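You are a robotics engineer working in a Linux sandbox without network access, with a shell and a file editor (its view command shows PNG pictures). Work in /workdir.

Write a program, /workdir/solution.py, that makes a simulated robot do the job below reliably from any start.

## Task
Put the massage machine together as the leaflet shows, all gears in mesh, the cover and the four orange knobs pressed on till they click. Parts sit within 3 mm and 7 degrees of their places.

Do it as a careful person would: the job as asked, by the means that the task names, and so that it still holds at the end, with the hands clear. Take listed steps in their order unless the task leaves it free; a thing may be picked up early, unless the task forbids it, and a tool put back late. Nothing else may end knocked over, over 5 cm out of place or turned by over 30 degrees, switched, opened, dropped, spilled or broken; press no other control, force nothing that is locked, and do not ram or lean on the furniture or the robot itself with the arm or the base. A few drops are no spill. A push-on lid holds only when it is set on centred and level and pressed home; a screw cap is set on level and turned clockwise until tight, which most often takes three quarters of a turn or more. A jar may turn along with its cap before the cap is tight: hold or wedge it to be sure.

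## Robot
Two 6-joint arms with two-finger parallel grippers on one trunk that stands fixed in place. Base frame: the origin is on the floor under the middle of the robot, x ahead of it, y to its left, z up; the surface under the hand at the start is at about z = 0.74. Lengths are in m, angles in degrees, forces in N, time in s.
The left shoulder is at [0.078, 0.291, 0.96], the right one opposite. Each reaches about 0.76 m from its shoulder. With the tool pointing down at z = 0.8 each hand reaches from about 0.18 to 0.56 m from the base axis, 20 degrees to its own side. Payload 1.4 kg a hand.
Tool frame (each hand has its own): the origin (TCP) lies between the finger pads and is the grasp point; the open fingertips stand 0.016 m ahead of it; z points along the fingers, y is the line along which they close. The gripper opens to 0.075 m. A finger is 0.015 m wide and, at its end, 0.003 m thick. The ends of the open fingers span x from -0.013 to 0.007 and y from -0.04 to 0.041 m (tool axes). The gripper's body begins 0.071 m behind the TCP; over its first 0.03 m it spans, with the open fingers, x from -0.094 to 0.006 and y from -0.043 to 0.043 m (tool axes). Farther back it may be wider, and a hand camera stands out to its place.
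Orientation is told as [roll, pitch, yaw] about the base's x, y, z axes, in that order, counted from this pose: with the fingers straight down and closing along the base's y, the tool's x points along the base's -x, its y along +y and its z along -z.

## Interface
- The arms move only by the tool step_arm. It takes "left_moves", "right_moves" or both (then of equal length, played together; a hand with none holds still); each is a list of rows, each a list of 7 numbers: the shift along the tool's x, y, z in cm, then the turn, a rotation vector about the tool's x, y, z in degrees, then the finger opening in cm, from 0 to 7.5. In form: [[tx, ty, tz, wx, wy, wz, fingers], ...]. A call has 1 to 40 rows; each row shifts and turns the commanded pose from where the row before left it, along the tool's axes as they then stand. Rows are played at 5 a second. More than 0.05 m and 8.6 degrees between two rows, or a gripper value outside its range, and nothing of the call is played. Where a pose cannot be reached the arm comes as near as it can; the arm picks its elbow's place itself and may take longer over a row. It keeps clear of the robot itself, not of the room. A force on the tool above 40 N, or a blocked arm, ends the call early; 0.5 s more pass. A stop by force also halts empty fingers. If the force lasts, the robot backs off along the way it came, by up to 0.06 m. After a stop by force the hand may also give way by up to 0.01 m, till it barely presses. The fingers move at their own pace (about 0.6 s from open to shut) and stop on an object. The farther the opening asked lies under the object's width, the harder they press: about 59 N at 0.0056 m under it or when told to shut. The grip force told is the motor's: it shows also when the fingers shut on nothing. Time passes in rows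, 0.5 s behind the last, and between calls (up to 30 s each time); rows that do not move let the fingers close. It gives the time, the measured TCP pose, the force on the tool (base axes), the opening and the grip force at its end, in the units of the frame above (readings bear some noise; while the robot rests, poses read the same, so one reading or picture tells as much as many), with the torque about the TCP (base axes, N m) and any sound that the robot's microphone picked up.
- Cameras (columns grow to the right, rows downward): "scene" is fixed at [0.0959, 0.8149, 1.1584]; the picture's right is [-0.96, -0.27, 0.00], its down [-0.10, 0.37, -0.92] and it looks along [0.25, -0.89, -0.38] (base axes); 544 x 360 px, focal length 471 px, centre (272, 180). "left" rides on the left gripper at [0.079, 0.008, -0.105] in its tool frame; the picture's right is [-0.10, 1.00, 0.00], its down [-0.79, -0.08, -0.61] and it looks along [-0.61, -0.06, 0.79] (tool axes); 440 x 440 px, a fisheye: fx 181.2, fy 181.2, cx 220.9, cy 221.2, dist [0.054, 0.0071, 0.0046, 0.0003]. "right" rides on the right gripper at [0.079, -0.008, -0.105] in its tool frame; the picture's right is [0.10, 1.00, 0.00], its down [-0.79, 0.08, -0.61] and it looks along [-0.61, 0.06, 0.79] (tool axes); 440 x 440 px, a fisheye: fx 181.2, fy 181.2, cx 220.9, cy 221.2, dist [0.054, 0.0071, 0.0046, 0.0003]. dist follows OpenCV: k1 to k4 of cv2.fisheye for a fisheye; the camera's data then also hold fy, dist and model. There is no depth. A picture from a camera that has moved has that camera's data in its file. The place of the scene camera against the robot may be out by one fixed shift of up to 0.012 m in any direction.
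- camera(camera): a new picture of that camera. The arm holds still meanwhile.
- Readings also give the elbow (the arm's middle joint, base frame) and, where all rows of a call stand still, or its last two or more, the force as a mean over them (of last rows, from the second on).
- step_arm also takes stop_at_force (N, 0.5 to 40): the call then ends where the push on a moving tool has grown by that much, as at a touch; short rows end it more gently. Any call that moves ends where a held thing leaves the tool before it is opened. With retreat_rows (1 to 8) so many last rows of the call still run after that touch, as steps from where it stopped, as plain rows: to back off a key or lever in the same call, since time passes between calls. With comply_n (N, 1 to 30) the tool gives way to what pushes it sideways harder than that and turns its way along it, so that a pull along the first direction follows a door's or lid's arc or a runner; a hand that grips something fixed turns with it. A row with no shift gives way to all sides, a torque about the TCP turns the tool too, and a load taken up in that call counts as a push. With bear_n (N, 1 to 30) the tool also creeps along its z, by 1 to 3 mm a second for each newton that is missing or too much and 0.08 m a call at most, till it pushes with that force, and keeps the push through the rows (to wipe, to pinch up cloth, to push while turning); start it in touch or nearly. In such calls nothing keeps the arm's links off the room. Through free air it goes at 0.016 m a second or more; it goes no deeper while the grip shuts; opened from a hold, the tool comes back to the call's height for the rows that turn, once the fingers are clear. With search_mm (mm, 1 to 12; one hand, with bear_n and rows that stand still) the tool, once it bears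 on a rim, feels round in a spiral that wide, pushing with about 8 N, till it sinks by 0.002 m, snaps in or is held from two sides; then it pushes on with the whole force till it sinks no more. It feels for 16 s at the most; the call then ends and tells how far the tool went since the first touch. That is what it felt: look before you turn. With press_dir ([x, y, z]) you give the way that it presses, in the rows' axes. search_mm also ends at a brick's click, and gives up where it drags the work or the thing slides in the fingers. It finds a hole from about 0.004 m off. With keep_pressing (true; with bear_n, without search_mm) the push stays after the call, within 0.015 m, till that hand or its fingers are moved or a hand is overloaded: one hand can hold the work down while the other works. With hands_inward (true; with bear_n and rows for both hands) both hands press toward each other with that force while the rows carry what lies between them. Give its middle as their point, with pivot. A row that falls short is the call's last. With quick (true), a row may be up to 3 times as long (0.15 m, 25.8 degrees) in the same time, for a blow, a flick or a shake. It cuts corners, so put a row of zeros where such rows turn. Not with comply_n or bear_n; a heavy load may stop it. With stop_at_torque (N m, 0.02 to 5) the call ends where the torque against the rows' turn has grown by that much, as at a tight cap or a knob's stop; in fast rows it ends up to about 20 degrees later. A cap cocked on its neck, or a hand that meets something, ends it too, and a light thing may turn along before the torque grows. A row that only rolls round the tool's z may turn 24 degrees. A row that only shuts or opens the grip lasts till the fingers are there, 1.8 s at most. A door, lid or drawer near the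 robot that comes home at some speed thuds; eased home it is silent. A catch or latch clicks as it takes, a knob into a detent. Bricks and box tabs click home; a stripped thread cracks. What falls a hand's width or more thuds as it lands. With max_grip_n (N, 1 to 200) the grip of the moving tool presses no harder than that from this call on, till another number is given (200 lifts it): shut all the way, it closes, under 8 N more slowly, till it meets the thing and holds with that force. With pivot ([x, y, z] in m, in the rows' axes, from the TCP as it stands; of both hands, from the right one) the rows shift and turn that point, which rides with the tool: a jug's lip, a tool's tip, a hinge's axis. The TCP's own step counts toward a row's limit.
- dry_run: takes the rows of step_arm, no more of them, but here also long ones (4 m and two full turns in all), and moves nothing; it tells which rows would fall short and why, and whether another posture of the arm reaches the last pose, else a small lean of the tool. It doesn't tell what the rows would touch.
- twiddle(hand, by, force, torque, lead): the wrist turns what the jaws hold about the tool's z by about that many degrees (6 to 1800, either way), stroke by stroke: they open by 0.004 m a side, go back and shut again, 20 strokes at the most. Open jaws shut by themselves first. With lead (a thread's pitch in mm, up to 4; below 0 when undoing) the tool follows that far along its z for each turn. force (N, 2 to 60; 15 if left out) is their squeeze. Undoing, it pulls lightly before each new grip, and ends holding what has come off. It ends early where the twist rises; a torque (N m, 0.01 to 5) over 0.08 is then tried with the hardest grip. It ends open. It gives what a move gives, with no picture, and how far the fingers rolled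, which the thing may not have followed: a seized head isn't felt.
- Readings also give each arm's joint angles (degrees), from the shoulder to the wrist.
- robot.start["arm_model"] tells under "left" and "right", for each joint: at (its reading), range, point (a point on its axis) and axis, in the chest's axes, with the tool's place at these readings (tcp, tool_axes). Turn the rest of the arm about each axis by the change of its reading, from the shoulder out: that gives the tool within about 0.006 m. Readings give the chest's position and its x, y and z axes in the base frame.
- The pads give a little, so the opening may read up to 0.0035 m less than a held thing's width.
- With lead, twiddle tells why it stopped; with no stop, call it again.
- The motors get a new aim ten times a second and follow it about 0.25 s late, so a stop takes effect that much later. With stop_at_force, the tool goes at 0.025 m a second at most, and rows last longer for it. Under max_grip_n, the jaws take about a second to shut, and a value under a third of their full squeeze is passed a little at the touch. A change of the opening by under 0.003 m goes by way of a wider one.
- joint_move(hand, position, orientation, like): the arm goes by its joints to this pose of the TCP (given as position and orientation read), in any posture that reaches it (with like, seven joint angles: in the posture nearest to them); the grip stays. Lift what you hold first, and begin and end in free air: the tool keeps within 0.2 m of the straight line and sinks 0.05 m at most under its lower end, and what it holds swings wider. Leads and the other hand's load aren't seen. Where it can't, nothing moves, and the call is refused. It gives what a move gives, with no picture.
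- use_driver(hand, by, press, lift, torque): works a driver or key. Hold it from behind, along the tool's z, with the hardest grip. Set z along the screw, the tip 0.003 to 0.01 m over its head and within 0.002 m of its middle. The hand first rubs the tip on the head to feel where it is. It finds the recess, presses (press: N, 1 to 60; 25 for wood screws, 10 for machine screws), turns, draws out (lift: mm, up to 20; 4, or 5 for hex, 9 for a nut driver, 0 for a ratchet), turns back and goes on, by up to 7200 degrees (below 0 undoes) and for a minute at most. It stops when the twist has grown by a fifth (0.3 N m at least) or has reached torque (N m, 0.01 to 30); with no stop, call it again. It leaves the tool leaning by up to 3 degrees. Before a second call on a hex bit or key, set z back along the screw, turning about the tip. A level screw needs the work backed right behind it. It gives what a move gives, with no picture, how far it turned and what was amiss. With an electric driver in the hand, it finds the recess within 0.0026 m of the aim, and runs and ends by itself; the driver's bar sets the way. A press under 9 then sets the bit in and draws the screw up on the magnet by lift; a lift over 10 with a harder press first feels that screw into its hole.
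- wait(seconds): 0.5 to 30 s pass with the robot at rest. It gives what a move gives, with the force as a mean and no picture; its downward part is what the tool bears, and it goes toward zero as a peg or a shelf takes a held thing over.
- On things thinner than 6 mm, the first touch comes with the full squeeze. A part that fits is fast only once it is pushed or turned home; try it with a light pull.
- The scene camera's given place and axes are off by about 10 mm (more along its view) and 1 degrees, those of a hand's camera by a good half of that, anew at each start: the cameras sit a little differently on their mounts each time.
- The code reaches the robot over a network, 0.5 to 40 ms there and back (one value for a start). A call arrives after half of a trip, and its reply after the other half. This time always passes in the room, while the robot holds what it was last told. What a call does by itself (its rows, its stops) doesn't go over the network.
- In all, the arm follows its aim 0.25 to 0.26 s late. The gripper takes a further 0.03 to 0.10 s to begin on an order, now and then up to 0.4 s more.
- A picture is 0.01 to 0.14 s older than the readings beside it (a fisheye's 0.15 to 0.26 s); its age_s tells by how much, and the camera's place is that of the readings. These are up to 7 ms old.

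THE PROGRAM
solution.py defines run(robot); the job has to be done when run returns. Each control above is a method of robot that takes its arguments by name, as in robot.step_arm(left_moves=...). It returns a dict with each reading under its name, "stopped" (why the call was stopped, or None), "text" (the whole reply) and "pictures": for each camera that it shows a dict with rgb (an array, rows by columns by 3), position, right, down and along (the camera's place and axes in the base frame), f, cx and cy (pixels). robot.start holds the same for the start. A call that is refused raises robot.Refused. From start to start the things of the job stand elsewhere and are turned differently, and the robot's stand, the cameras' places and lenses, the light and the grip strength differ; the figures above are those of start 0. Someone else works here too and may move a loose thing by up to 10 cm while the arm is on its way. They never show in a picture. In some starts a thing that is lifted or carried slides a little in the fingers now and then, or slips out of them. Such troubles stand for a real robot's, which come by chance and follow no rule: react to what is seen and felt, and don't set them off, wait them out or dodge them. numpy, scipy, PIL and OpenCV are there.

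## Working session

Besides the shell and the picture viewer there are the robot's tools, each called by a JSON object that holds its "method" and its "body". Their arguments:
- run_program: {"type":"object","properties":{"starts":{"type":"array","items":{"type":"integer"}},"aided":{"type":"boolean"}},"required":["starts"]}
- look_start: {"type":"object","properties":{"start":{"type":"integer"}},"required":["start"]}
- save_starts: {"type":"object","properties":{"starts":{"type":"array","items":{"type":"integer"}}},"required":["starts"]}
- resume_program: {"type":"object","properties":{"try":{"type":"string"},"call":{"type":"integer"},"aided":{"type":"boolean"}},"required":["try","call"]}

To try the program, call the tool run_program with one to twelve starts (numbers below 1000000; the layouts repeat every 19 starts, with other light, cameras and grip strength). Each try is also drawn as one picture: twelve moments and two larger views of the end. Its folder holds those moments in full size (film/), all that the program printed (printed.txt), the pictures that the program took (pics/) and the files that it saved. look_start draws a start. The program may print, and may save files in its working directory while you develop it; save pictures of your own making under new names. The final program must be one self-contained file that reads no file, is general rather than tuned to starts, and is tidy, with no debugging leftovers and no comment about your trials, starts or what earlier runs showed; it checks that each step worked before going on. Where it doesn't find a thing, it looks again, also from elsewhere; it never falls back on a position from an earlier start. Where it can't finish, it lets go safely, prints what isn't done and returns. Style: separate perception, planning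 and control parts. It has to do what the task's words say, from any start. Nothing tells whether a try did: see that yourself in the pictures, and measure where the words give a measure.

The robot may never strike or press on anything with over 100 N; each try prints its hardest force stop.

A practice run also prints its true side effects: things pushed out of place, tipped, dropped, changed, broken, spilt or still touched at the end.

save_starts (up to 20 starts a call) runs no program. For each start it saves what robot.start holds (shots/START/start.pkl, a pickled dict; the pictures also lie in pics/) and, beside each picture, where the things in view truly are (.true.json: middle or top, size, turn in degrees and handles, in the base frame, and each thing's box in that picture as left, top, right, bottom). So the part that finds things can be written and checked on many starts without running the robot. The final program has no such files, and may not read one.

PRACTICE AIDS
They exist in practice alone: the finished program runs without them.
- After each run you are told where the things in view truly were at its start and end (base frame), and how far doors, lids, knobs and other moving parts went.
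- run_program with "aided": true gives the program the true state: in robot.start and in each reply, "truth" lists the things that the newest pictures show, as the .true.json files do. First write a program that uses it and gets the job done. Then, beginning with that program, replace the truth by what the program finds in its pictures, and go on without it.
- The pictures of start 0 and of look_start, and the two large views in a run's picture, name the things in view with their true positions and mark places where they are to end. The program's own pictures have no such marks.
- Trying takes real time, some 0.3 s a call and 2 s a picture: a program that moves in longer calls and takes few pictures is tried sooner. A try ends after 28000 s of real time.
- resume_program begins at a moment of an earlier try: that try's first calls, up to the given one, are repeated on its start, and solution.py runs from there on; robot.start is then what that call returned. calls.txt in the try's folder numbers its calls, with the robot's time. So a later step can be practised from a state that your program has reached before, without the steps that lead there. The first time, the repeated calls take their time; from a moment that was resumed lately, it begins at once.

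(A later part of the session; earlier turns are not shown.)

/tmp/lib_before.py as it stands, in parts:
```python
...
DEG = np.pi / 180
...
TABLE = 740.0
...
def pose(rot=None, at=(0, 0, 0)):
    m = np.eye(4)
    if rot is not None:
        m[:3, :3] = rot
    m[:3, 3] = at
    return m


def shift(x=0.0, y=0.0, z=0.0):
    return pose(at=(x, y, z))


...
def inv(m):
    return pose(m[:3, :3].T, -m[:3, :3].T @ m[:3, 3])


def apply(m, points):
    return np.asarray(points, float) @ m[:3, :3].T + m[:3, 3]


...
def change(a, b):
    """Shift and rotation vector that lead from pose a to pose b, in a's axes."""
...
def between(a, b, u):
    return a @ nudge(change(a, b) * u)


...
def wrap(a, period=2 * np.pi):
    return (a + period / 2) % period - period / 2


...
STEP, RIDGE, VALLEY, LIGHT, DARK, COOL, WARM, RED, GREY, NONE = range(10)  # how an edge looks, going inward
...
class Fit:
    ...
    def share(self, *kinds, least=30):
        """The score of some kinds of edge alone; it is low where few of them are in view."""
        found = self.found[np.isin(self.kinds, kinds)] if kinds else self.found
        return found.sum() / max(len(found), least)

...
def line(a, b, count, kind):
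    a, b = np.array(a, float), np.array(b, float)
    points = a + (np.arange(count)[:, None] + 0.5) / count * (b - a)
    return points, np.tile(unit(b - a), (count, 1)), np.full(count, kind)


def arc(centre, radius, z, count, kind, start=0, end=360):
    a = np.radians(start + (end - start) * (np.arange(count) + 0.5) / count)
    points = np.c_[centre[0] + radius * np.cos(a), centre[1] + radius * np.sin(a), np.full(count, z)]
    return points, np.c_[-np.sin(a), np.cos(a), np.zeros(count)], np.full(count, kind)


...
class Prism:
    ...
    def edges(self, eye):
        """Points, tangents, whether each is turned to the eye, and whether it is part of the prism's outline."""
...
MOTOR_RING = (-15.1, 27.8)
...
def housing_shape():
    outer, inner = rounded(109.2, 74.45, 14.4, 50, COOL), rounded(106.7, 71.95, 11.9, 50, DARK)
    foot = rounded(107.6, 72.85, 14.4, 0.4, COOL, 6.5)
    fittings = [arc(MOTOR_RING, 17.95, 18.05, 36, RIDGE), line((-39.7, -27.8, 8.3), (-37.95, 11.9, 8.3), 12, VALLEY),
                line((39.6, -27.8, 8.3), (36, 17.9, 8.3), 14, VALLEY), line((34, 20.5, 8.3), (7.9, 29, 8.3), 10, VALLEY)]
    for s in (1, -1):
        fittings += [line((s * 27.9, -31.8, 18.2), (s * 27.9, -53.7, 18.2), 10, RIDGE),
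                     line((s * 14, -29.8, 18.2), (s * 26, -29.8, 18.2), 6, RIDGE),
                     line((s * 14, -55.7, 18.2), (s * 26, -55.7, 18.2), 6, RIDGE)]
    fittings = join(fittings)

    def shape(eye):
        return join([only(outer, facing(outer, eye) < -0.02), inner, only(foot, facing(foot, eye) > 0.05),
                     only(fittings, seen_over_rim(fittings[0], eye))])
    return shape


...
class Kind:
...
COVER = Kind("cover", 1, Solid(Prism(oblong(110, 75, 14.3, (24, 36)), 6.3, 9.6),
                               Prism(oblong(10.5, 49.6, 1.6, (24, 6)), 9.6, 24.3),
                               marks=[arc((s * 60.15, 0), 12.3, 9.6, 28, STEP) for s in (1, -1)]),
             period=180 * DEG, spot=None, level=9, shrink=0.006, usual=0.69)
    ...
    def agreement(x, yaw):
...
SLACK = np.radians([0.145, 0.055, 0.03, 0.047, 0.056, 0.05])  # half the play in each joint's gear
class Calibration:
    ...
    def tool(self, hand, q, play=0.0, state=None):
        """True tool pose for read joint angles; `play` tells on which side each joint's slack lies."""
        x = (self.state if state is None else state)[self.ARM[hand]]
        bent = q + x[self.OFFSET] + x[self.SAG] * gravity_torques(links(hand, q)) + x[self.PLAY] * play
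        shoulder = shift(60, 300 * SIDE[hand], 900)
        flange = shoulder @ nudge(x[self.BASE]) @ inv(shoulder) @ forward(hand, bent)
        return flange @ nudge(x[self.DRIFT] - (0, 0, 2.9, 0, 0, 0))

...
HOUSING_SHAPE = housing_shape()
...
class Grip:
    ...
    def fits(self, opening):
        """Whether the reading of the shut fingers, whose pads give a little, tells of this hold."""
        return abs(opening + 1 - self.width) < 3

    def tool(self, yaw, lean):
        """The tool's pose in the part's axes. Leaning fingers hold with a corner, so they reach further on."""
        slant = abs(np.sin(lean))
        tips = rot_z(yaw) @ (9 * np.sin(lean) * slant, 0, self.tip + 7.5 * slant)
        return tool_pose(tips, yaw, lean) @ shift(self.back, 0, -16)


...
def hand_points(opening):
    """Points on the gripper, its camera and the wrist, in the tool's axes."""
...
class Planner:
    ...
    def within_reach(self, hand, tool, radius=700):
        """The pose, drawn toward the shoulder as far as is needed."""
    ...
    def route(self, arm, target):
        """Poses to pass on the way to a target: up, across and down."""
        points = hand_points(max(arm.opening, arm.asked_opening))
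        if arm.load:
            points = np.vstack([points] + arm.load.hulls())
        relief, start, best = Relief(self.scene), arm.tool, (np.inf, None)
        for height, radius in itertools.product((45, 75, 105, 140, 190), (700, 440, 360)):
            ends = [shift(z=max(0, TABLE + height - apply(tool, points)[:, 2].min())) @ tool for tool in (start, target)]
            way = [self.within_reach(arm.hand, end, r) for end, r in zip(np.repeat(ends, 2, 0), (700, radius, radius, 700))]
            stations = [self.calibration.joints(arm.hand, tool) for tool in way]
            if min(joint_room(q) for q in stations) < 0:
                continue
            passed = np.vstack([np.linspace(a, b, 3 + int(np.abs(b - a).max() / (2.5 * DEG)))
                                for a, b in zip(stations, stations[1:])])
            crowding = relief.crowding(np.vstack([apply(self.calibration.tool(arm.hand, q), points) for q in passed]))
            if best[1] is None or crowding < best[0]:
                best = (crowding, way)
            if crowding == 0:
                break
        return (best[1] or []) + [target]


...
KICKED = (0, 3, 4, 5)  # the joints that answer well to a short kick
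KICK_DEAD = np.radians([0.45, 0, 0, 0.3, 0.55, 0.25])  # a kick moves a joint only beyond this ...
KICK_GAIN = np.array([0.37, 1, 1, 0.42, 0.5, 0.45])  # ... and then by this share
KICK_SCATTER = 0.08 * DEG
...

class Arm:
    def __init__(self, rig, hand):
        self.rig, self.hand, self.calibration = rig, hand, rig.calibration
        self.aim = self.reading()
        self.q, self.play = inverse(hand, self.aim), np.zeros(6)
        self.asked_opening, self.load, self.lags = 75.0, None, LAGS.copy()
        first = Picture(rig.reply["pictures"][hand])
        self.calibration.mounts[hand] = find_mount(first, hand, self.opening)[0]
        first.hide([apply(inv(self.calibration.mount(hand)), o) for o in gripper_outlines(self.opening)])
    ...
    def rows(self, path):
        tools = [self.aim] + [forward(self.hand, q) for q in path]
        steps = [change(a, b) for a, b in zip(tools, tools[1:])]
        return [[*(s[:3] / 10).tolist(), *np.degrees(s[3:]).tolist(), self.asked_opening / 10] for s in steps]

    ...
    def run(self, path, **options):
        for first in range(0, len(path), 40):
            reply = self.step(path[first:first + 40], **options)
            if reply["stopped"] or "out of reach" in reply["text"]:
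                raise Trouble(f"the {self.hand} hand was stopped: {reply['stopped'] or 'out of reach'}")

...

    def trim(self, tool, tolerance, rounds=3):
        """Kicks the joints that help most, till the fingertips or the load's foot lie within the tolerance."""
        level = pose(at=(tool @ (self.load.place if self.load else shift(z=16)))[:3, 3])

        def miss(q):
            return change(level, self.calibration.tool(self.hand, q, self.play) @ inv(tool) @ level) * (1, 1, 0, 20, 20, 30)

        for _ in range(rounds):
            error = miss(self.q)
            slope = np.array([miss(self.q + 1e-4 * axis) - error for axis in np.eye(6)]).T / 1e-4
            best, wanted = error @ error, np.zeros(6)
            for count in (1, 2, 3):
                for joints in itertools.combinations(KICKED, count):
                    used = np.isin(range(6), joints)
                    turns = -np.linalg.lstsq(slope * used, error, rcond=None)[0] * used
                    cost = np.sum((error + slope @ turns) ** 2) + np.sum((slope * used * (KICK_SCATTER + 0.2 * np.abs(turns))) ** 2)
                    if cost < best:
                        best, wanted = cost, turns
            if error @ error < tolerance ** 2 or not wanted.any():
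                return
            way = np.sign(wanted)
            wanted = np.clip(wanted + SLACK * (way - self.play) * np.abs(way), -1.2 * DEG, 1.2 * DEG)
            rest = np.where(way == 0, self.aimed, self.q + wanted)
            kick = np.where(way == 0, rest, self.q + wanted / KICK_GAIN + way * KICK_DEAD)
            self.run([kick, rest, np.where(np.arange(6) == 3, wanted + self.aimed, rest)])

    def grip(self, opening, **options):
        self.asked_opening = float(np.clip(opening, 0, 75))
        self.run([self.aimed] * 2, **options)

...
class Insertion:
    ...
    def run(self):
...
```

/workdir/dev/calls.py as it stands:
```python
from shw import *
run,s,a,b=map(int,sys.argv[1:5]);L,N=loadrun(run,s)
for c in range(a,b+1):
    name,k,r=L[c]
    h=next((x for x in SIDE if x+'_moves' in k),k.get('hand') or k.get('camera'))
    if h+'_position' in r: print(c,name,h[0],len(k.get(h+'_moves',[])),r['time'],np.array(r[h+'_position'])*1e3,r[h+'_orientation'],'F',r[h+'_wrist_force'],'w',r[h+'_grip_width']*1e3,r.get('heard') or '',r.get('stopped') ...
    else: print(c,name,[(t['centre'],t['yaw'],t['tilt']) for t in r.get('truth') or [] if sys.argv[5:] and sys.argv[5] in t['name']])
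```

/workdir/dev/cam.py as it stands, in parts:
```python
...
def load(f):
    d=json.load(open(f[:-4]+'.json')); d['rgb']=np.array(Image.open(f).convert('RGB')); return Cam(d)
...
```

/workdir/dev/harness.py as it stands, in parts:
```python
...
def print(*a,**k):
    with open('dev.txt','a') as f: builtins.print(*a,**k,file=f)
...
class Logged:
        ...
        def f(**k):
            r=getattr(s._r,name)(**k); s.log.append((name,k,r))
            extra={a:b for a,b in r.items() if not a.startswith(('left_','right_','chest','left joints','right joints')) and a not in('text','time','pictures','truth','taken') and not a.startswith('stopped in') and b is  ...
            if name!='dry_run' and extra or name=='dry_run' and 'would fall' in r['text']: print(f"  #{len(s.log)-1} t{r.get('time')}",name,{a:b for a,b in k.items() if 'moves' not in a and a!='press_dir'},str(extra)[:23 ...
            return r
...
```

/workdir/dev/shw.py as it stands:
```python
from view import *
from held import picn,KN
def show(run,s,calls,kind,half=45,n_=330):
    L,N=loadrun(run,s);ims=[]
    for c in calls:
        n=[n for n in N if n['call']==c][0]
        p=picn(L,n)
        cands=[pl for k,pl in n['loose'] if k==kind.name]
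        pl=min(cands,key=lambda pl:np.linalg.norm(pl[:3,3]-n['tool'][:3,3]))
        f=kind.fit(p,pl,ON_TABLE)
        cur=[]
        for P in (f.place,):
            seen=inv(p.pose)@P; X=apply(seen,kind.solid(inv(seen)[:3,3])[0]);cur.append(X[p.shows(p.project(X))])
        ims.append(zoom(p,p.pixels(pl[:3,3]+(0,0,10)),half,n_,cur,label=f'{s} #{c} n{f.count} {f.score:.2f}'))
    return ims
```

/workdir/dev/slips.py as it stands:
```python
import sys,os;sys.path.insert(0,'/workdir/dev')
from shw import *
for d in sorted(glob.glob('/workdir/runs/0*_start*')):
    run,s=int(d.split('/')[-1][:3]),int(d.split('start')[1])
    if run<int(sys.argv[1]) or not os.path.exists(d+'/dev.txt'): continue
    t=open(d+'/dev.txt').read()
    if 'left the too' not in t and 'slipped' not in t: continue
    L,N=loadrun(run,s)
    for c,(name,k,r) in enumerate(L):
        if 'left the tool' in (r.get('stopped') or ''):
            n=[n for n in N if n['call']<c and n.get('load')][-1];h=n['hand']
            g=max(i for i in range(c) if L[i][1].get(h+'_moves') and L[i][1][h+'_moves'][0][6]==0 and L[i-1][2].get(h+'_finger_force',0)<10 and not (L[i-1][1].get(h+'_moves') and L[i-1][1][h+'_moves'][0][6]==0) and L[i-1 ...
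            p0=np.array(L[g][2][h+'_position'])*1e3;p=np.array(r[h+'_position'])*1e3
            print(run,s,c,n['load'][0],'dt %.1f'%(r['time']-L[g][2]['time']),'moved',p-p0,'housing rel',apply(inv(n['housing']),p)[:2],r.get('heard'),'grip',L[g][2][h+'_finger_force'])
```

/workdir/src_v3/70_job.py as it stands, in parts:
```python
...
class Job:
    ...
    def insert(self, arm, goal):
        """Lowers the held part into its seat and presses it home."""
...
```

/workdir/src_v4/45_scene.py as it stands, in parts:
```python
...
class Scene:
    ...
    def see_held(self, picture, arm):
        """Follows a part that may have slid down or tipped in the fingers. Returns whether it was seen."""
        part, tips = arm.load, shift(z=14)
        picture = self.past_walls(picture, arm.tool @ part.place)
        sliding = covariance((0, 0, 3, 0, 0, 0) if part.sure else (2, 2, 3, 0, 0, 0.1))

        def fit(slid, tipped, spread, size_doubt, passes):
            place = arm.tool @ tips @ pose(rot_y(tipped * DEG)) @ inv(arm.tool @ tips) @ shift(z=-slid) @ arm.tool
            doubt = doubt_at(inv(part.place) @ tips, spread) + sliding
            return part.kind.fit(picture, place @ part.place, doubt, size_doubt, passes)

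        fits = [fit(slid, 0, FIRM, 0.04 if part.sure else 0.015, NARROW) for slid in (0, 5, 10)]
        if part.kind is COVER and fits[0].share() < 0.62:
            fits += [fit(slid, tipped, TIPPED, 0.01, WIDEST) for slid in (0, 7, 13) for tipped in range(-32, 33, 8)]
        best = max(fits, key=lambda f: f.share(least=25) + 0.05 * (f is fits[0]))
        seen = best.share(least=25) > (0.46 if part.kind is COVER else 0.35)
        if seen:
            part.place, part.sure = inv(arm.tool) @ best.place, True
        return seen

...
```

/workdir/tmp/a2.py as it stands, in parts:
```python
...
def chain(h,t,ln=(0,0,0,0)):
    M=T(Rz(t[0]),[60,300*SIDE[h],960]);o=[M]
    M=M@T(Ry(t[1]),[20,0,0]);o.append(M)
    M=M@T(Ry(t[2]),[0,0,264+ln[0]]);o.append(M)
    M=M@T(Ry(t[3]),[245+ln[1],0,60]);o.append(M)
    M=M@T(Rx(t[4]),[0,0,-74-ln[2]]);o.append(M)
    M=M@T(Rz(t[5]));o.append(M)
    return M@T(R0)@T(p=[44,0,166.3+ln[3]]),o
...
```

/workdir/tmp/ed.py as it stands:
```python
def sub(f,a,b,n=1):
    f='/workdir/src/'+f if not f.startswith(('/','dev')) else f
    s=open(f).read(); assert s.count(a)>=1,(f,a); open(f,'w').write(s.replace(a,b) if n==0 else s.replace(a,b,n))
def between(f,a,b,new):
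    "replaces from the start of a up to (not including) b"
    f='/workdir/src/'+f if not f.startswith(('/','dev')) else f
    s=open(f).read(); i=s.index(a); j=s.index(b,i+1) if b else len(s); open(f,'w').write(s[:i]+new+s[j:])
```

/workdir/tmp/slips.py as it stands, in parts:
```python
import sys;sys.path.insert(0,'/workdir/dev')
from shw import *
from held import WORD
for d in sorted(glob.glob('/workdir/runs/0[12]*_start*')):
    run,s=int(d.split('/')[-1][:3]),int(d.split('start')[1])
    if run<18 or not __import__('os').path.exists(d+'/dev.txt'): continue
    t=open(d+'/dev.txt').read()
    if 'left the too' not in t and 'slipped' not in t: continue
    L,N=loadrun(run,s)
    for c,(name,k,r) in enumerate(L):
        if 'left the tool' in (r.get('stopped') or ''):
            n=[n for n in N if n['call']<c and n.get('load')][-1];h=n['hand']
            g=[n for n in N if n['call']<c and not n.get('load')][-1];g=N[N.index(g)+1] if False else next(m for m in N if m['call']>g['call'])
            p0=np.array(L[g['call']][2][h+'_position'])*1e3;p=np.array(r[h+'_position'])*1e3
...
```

```bash
cd /workdir && cat > tmp/e2.py <<'EOF'
from ed import *
sub('45_scene.py','''        best = max(fits, key=lambda f: f.share(least=25) + 0.05 * (f is fits[0]))
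''','''        best = max(fits, key=lambda f: f.share(least=25) + (0.05 if part.kind is COVER else 0.2) * (f is fits[0]))
''')
EOF
cd tmp && python e2.py && cd ../dev && cat phase.py && python phase.py 24 | cut -c1-260
```

```text
from view import *
import sys
SE=[s for st in leaflet_steps() for s in st if s.kind in(MOTOR,IDLER,DRIVE,DISC)]
W={'motor':'motor','idler':'idler','drive gear':'drive','disc':'disc'}
for d in sorted(g for r in sys.argv[1:] for g in glob.glob(f'/workdir/runs/{int(r):03d}_start*')):
    L,N=pickle.load(open(d+'/log.pkl','rb'));H=None;hist=[[] for s in SE]
    for n in N:
        T=L[n['call']][2].get('truth') or []
        h=[t for t in T if 'housing' in t['name']]
        if h: H=flat(h[0]['centre'][0]*1e3,h[0]['centre'][1]*1e3,h[0]['yaw']*DEG)
        if H is None or n['load']: continue
        for s,o in zip(SE,hist):
            for t in T:
                if W[s.kind.name] in t['name']:
                    c=apply(inv(H),np.array(t['centre'])*1e3)
                    if np.linalg.norm(c[:2]-s.drawn[:2,3])<5: o.append(round(wrap(t['yaw']*DEG-yaw_of(H)-yaw_of(s.drawn),s.kind.period)/DEG))
    print(d.split('start')[1].rjust(3),*[f"{s.kind.name[:3]} {o[0]}>{o[-1]}".ljust(11) if o else '-' for s,o in zip(SE,hist)])
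 19 mot 1>1     idl 1>1     idl -1>-1   dri 0>0     dri 1>-1    dis 0>0     dis 0>-1   
 20 mot 1>1     idl 2>2     idl -1>-1   dri 0>0     dri 2>1     dis 0>2     dis 1>0    
 23 mot 0>0     idl -1>-1   idl -1>-1   dri 0>1     dri 0>-1    dis -1>1    dis 0>-2   
 24 mot -2>-2   idl 0>-1    idl -2>-2   dri -1>1    dri 0>2     dis -2>2    dis 0>1    
 26 mot 1>1     idl 0>0     idl 0>0     dri 2>1     dri 0>-1    dis 2>0     dis -1>-1  
 29 mot 0>0     idl 1>0     idl -1>0    dri 0>1     dri 1>-2    dis 0>2     dis -1>-2  
 31 mot -1>-1   idl 1>1     idl 0>0     dri -1>-1   dri 1>2     dis -1>-2   dis 1>1    
 32 mot 0>1     idl -1>2    idl -1>0    dri -2>-1   dri -1>0    dis -1>-1   dis -1>0   
 44 mot 1>1     idl -2>-2   idl 2>3     dri 1>3     dri -1>-3   dis 2>3     dis -2>-3  
 47 mot 0>0     idl 0>0     idl 0>0     dri 1>-1    dri 1>1     dis 1>-1    dis 0>0    
 49 - - - - - - -
 55 mot 0>0     idl 0>0     idl 0>0     dri 1>-1    dri 0>0     dis 1>-1    dis 0>0    
```

```bash
cd /workdir && for s in 20 44 55; do echo == $s; grep -E "PICK knob|disc turn|PRESS|bear|snap" runs/024_start$s/dev.txt | sed -n '/PICK knob/,$p' | cut -c1-110 | tail -19; done
```

```text
== 20
  #358 t554.2 step_arm {'bear_n': 10} {'heard': 'snap'}
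#363 t564 PICK knob left lean 0 heading -150 width 28.6 cost 0.3 
  #373 disc turn 179.7 -> 179.6 true-est [-0.9 -0.  -0.2  0.4  0. ]
  #376 disc turn 179.6 -> 179.7 true-est [-0.9 -0.  -0.2  0.3  0. ]
  #380 t584.7 step_arm {'bear_n': 6} {'heard': 'snap'}
  #381 bear6 est [-1.3 -1.6 -0.4  0.4 -0.  -0.1] true  F [ 0.4 -0.6  3.2] w27.3
#386 t594 PICK knob left lean 0 heading -135 width 28.6 cost 0.8 
  #394 disc turn 98.4 -> 98.8 true-est [-0.2  0.  -0.2  0.2  0. ]
  #397 disc turn 98.8 -> 99.0 true-est [-0.2  0.  -0.2 -0.   0. ]
  #402 bear6 est [-0.7  0.6  4.2 -0.1 -0.3 -0.2] true  F [-2.   3.   0.1] w27.3
  #404 bear6w est [-3.2 -0.3 -3.4  0.5 -0.5 -0.1] true  F [ 2.1 -3.9  0.7] w27.3
PRESS 10
  #410 t628.9 step_arm {'bear_n': 10} {'heard': 'snap'}
#415 t643 PICK knob left lean 20 heading -45 width 28.6 cost 4.1 
  #423 disc turn 99.0 -> 96.8 true-est [-0.2  1.  -0.2  1.2  0. ]
  #425 disc turn 96.8 -> 96.7 true-est [-0.2  1.  -0.2  1.3  0. ]
  #428 bear6 est [ 1.1  1.9 -3.1 -0.7 -0.2 -0.2] true  F [-5.4  3.9  1.1] w27.5
PRESS 10
  #434 t668.4 step_arm {'bear_n': 10} {'heard': 'snap'}
== 44
  #287 t448.4 step_arm {'bear_n': 10} {'heard': 'snap'}
#292 t459 PICK knob left lean 0 heading -150 width 28.6 cost 0.4 
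  #300 disc turn -178.2 -> -175.4 true-est [-0.9  0.  -0.2  0.4  0. ]
  #302 disc turn -175.4 -> -175.4 true-est [-0.8  0.  -0.2  0.4  0. ]
  #306 bear6 est [-0.6  0.7 -2.5 -0.2 -0.4  0.2] true  F [ 4.3 -1.4  0.6] w27.3
PRESS 10
  #312 t491.4 step_arm {'bear_n': 10} {'heard': 'snap'}
#317 t501 PICK knob left lean 20 heading -0 width 28.6 cost 1.8 
  #325 disc turn 96.3 -> 96.6 true-est [-0.1  1.  -0.2 -0.6  0. ]
  #328 disc turn 96.6 -> 96.6 true-est [-0.1  1.  -0.2 -0.6  0. ]
  #331 bear6 est [-0.9 -1.1 -1.5  0.4  0.3  0. ] true  F [-0.5  1.1 -0.1] w27.3
PRESS 10
  #337 t528.6 step_arm {'bear_n': 10} {'heard': 'snap'}
#343 t540 PICK knob right lean 30 heading 0 width 28.6 cost 3.0 
  #351 disc turn 96.6 -> 95.5 true-est [-0.1  1.  -0.2 -0.5  0. ]
  #353 disc turn 95.5 -> 97.6 true-est [-0.1  1.  -0.2 -2.6  0. ]
  #358 bear6 est [-0.3  2.3 -2.1 -0.1 -0.4 -0.3] true  F [-0.8 -1.   0.8] w27.3
PRESS 10
  #364 t567.5 step_arm {'bear_n': 10} {'heard': 'snap'}
== 55
#327 t535 PICK knob right lean 10 heading 60 width 28.6 cost 0.6 
  #335 disc turn 0.2 -> 0.3 true-est [-0.9  0.1 -0.2 -0.3  0. ]
  #338 disc turn 0.3 -> -1.0 true-est [-0.9  0.1 -0.2  1.   0. ]
  #343 bear6 est [ 0.7  0.1 -2.  -0.3 -0.1  0.1] true  F [ 0.3 -0.2 -0.2] w27.0
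PRESS 10
  #349 t562.8 step_arm {'bear_n': 10} {'heard': 'snap'}
#354 t570 PICK knob right lean 0 heading 75 width 28.6 cost 0.3 
  #363 disc turn 98.2 -> 98.2 true-est [-0.1 -0.  -0.2 -0.2  0. ]
  #366 disc turn 98.2 -> 96.4 true-est [-0.1 -0.  -0.2  1.6  0. ]
  #370 bear6 est [ 0.4 -2.1 -1.6 -0.5 -0.1 -0.5] true  F [-3.4 -1.   0.3] w27.3
PRESS 10
  #376 t596.3 step_arm {'bear_n': 10} {'heard': 'snap'}
#381 t603 PICK knob right lean 30 heading 15 width 28.6 cost 3.0 
  #389 disc turn 96.4 -> 99.2 true-est [-0.1  1.  -0.2 -1.2  0. ]
  #392 disc turn 99.2 -> 100.9 true-est [-0.1  1.  -0.2 -2.9  0. ]
  #396 bear6 est [ 0.5  2.2  4.1 -0.5 -0.6 -0.3] true  F [-2.6 -0.9  0.2] w27.0
  #398 bear6w est [ 0.7  2.2 -2.4 -0.4 -1.  -0.8] true  F [0.4 0.9 2.2] w27.0
PRESS 10
  #405 t636.8 step_arm {'bear_n': 10} {'heard': 'snap'}
```

View /workdir/runs/024_start44/film.png

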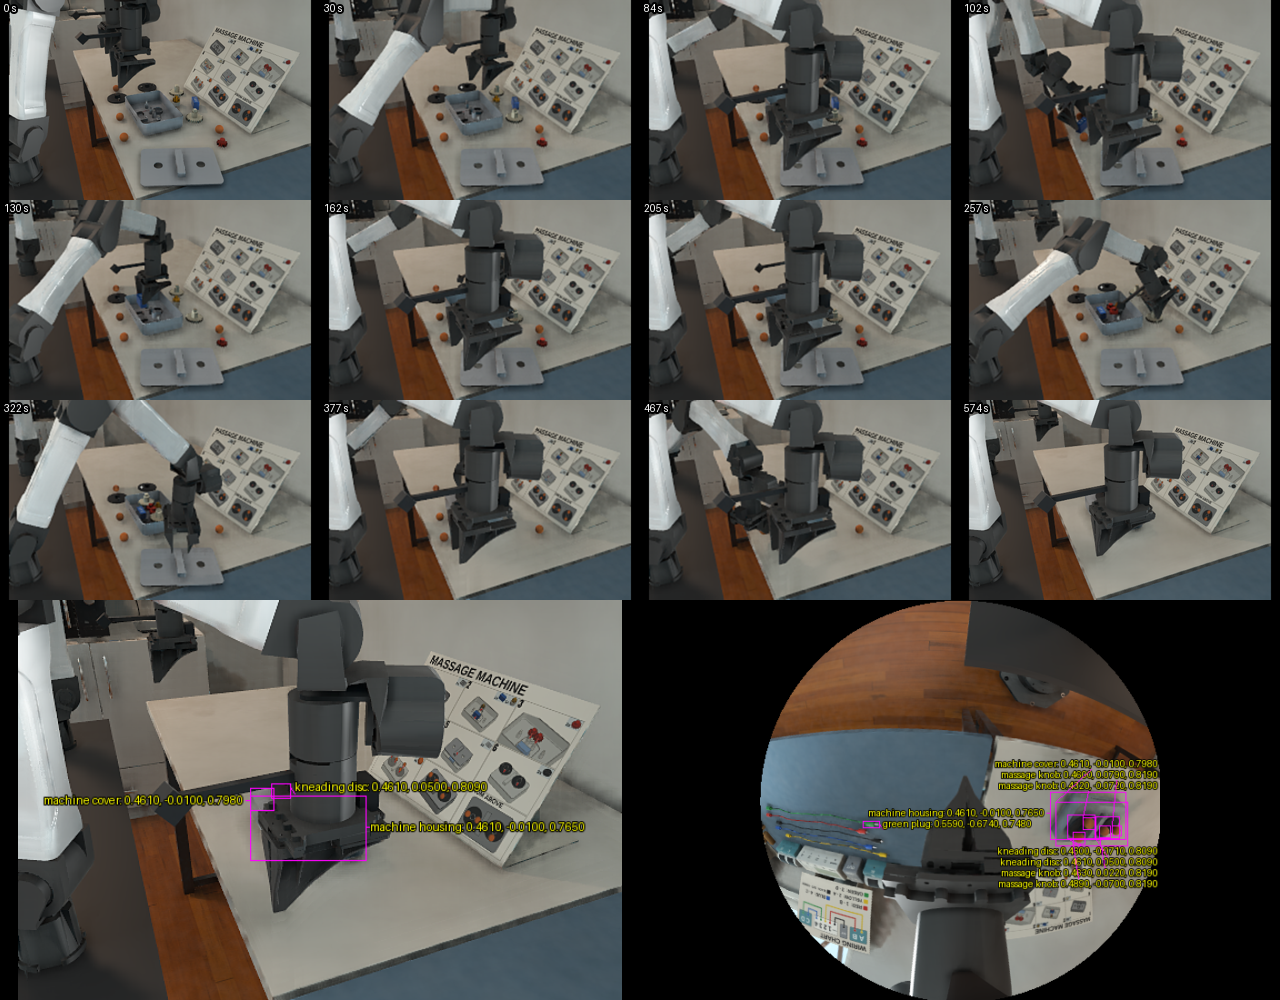

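```bash
cd /workdir; awk 'length>120{print FILENAME":"FNR": "$0}' src/*.py; cat build.sh; python -m pyflakes --version 2>/dev/null; python -m pycodestyle --version 2>/dev/null
```

```text
src/30_shapes.py:48:                 line((39.6, -27.8, 8.3), (36, 17.9, 8.3), 14, VALLEY), line((34, 20.5, 8.3), (7.9, 29, 8.3), 10, VALLEY)]
src/35_finding.py:196:         best = max(agreement(best[1] + i * step, best[2] + j * step * 0.4 * DEG) for i in (-1, 0, 1) for j in (-1, 0, 1))
src/50_planning.py:85:     finger = np.vstack([edges * (1, 0, 1), np.c_[edges[:, 0], thick * np.clip(1 + edges[:, 0] / 80, 0, 1), edges[:, 2]]])
src/50_planning.py:140:         return self.hand == other.hand and self.grip is other.grip and abs(wrap(self.heading - other.heading)) < 20 * DEG
src/50_planning.py:294:             ends = [shift(z=max(0, TABLE + height - apply(tool, points)[:, 2].min())) @ tool for tool in (start, target)]
src/50_planning.py:295:             way = [self.within_reach(arm.hand, end, r) for end, r in zip(np.repeat(ends, 2, 0), (700, radius, radius, 700))]
src/60_control.py:148:             return change(level, self.calibration.tool(self.hand, q, self.play) @ inv(tool) @ level) * (1, 1, 0, 20, 20, 30)
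src/60_control.py:158:                     cost = np.sum((error + slope @ turns) ** 2) + np.sum((slope * used * (KICK_SCATTER + 0.2 * np.abs(turns))) ** 2)
#!/bin/bash
# ./build.sh [experiment.py]: concatenates src/*.py (plus dev harness and experiment) into solution.py
cd /workdir
python - "$@" <<'P'
import glob,sys
parts=[open(f).read().rstrip('\n') for f in sorted(glob.glob('src/*.py'))]
lib='\n\n\n'.join(parts)+'\n'
open('dev/lib.py','w').write(lib)
extra=[open(f).read() for f in (['dev/harness.py']+sys.argv[1:] if sys.argv[1:] else [])]
open('solution.py','w').write('\n\n'.join([lib]+extra))
P
```

```bash
cd /workdir && grep -n "left the too" -B3 -A8 runs/022_start2/dev.txt | cut -c1-200; grep -n "PICK motor" -A10 runs/023_start3/dev.txt | cut -c1-200 | head -14; cd dev; python calls.py 23 3 62 76 motor | cut -c1-160
```

```text
160-  #289 trim [1.9 0.2 0.7] -> [1.9 0.2 0.7] [ 0.2 -0.2  0.1] n 0
161-  #289 at grasp [-0.4 -1.8] z 0.7
162-  #291 gripped True w21.8 [-0.3  0.3 24.6]
163:  #293 t479.8 step_arm {} {'stopped': 'stopped in row 8 (right hand): the held thing left the tool; the commanded pose is now the measured one'}
164-SETBACK a part slipped out of the right hand
165-stock [('dis', 332, -181), ('kno', 422, -243), ('kno', 324, 33), ('kno', 409, 114), ('kno', 325, -86)] housing [460.5 -48.2] -90 missing []
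166-  #327 loose True [ 333.3 -181.1] 94 true-est [ 0.4  0.6 -0.1  0.3  0. ]
167-#327 t540 PICK disc right lean 0 heading 47 width 22.5 cost 1.3 
168-  #329 loose True [ 333.8 -181.5] 93 true-est [-0.   0.   0.1  1.2  0. ]
169-  #329 trim [-0.7  0.7 -0.9] -> [-0.7  0.7 -0.9] [-0.1  0.2 -0.6] n 0
170-  #330 trim [-1.7  0.4 -0.4] -> [-1.7  0.4 -0.4] [-0.   0.   0.2] n 0
171-  #330 at grasp [0.9 1.5] z -0.4
29:#64 t118 PICK motor left lean 0 heading -9 width 14 cost 0.0 
30-  #66 loose True [430.1  59.5] -10 true-est [-1.6  0.3  0.4  0.1  0. ]
31-  #66 trim [-1.   1.   2.2] -> [-1.   1.   2.2] [ 0.3 -0.1 -0.1] n 0
32-  #67 trim [-0.3  0.4 -0.2] -> [-0.3  0.4 -0.2] [0.  0.1 0. ] n 0
33-  #67 at grasp [0.4 0.3] z -0.2
34-  #69 gripped True w12.6 [-0.9  0.4 46.9]
35-Trying again, because the motor slipped out of the fingers.
36-  votes [  7.2  -7.  -16.1 -17.2 -10.4   0.6]
37-  votes [  6.9   4.2  -5.8  -9.7 -12.2  -4.2]
38-  votes [ 10.4   9.2 -17.9 -25.7 -25.3 -11.1]
39-  votes [ 26.4  11.9 -32.  -43.5 -42.7 -13.2]
--
43:#103 t191 PICK motor left lean 0 heading 23 width 14 cost 0.0 
44-  #105 loose True [430.   69.1] -6 true-est [-0.9 -0.1  0.6  0.6  0. ]
62 dry_run [([0.435, 0.051, 0.76], -83.0, 0)]
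63 step_arm l 18 118.2 [432.3  39.4 855.3] [-6.2, -4.0, -8.9] F [-6.5, 3.4, 0.0] w 23.8  
64 camera [([0.435, 0.051, 0.76], -83.0, 0)]
65 step_arm l 6 120.1 [429.3  39.7 805.8] [-5.8, -3.3, -9.3] F [-0.6, 1.5, 1.1] w 23.8  
66 camera [([0.435, 0.051, 0.76], -83.0, 0)]
67 step_arm l 4 121.5 [429.9  38.9 788.6] [-5.5, -3.1, -9.3] F [-0.3, 1.6, 1.6] w 23.8  
68 step_arm l 2 122.6 [429.9  38.8 788.6] [-5.6, -3.0, -9.3] F [-0.8, 0.7, 2.1] w 12.6  
69 camera [([0.435, 0.051, 0.76], -83.0, 0)]
70 step_arm l 6 124.4 [429.7  39.4 813.2] [-5.3, -2.4, -9.3] F [0.1, 0.3, -3.7] w 0.0  
71 step_arm l 2 125.5 [431.6  38.9 819.1] [-5.7, -3.2, -9.2] F [-0.6, -0.2, -1.3] w 23.0  
72 step_arm l 8 127.7 [431.3  39.9 863.9] [-5.7, -3.3, -9.1] F [-0.4, 0.5, -2.9] w 23.0  
73 camera [([0.434, 0.06, 0.76], -79.0, 0)]
74 camera [([0.434, 0.06, 0.76], -79.0, 0)]
75 step_arm l 9 130.1 [338.8  68.8 919. ] [-5.1, 0.4, -14.3] F [3.2, -2.4, 0.4] w 74.89999999999999  
76 camera [([0.434, 0.06, 0.76], -79.0, 0)]
```

```bash
cd /workdir && cat > tmp/e3.py <<'EOF'
from ed import *
sub('30_shapes.py','''    fittings = [arc(MOTOR_RING, 17.95, 18.05, 36, RIDGE), line((-39.7, -27.8, 8.3), (-37.95, 11.9, 8.3), 12, VALLEY),
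                line((39.6, -27.8, 8.3), (36, 17.9, 8.3), 14, VALLEY), line((34, 20.5, 8.3), (7.9, 29, 8.3), 10, VALLEY)]
''','''    wires = (((-39.7, -27.8), (-37.95, 11.9), 12), ((39.6, -27.8), (36, 17.9), 14), ((34, 20.5), (7.9, 29), 10))
    fittings = [arc(MOTOR_RING, 17.95, 18.05, 36, RIDGE)] + [line((*a, 8.3), (*b, 8.3), n, VALLEY) for a, b, n in wires]
''')
sub('35_finding.py','''        best = max(agreement(best[1] + i * step, best[2] + j * step * 0.4 * DEG) for i in (-1, 0, 1) for j in (-1, 0, 1))
''','''        best = max(agreement(best[1] + i * step, best[2] + j * step * 0.4 * DEG)
                   for i, j in itertools.product((-1, 0, 1), repeat=2))
''')
sub('50_planning.py','''    finger = np.vstack([edges * (1, 0, 1), np.c_[edges[:, 0], thick * np.clip(1 + edges[:, 0] / 80, 0, 1), edges[:, 2]]])
''','''    thick *= np.clip(1 + edges[:, 0] / 80, 0, 1)
    finger = np.vstack([edges * (1, 0, 1), np.c_[edges[:, 0], thick, edges[:, 2]]])
''')
sub('50_planning.py','''        return self.hand == other.hand and self.grip is other.grip and abs(wrap(self.heading - other.heading)) < 20 * DEG
''','''        return (self.hand, self.grip) == (other.hand, other.grip) and abs(wrap(self.heading - other.heading)) < 20 * DEG
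''')
sub('50_planning.py','''            ends = [shift(z=max(0, TABLE + height - apply(tool, points)[:, 2].min())) @ tool for tool in (start, target)]
            way = [self.within_reach(arm.hand, end, r) for end, r in zip(np.repeat(ends, 2, 0), (700, radius, radius, 700))]
''','''            a, b = (shift(z=max(0, TABLE + height - apply(end, points)[:, 2].min())) @ end for end in (start, target))
            way = [self.within_reach(arm.hand, *stop) for stop in ((a,), (a, radius), (b, radius), (b,))]
''')
sub('50_planning.py','''            passed = np.vstack([np.linspace(a, b, 3 + int(np.abs(b - a).max() / (2.5 * DEG)))
                                for a, b in zip(stations, stations[1:])])
''','''            passed = np.vstack([np.linspace(p, q, 3 + int(np.abs(q - p).max() / (2.5 * DEG)))
                                for p, q in itertools.pairwise(stations)])
''')
between('60_control.py','    def trim(self','    def grip(self','''    def trim(self, tool, tolerance, rounds=3):
        """Kicks the joints that help most, till the fingertips or the load's foot lie within the tolerance."""
        level = pose(at=(tool @ (self.load.place if self.load else shift(z=16)))[:3, 3])

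        def miss(q):
            there = self.calibration.tool(self.hand, q, self.play) @ inv(tool) @ level
            return change(level, there) * (1, 1, 0, 20, 20, 30)

        for _ in range(rounds):
            error = miss(self.q)
            wanted = best_turns(error, np.array([miss(self.q + 1e-4 * axis) - error for axis in np.eye(6)]).T / 1e-4)
            if error @ error < tolerance ** 2 or not wanted.any():
                return
            way = np.sign(wanted)
            wanted = np.clip(wanted + SLACK * (way - self.play) * np.abs(way), -1.2 * DEG, 1.2 * DEG)
            rest = np.where(way == 0, self.aimed, self.q + wanted)
            kick = np.where(way == 0, rest, self.q + wanted / KICK_GAIN + way * KICK_DEAD)
            self.run([kick, rest, np.where(np.arange(6) == 3, wanted + self.aimed, rest)])

''')
sub('60_control.py','class Arm:','''def best_turns(error, slope):
    """The turns of up to three kicked joints that leave the least error, counting their own scatter."""
    least, best = error @ error, np.zeros(6)
    for joints in itertools.chain(*[itertools.combinations(KICKED, count) for count in (1, 2, 3)]):
        used = np.isin(range(6), joints)
        turns = -np.linalg.lstsq(slope * used, error, rcond=None)[0] * used
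        scatter = slope * used * (KICK_SCATTER + 0.2 * np.abs(turns))
        left = np.sum((error + slope @ turns) ** 2) + np.sum(scatter ** 2)
        if left < least:
            least, best = left, turns
    return best


class Arm:''')
sub('60_control.py','zip(tools, tools[1:])','itertools.pairwise(tools)',0)
sub('60_control.py','zip(stations, stations[1:])','itertools.pairwise(stations)',0)
EOF
cd tmp && python e3.py && cd .. && ./build.sh dev/none.py && awk 'length>120{print FILENAME":"FNR": "$0}' src/*.py; export OMP_NUM_THREADS=1; python -c "
import sys;sys.path.insert(0,'dev')
import lib,numpy as np,importlib.util
sp=importlib.util.spec_from_file_location('old','/tmp/lib_before.py');old=importlib.util.module_from_spec(sp);sys.modules['old']=old;sp.loader.exec_module(old)
print(np.abs(lib.hand_points(30)-old.hand_points(30)).max(),[np.abs(a-b).max() for a,b in zip(lib.HOUSING_SHAPE(np.array([0,-50,200.])),old.HOUSING_SHAPE(np.array([0,-50,200.])))])"; grep -n "is_like\|def on_level\|def rays\|best_fit" src/*.py
```

```text
0.0 [np.float64(0.0), np.float64(0.0), np.int64(0)]
src/20_edges.py:37:    def rays(self, pixels):
src/20_edges.py:45:    def on_level(self, pixels, z):
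src/20_edges.py:176:def best_fit(picture, guesses, shape, spread, passes=WIDE, prior=None):
src/40_calibration.py:104:    fit = best_fit(picture, guesses, fingers_shape(opening), [6] * 3 + [0.006] * 3, prior=prior)
src/50_planning.py:140:    def is_like(self, other):
src/70_job.py:26:            return plan.cost + 0.3 * (plan.hand in self.hands.parked) + sum(map(plan.is_like, self.failed))
```

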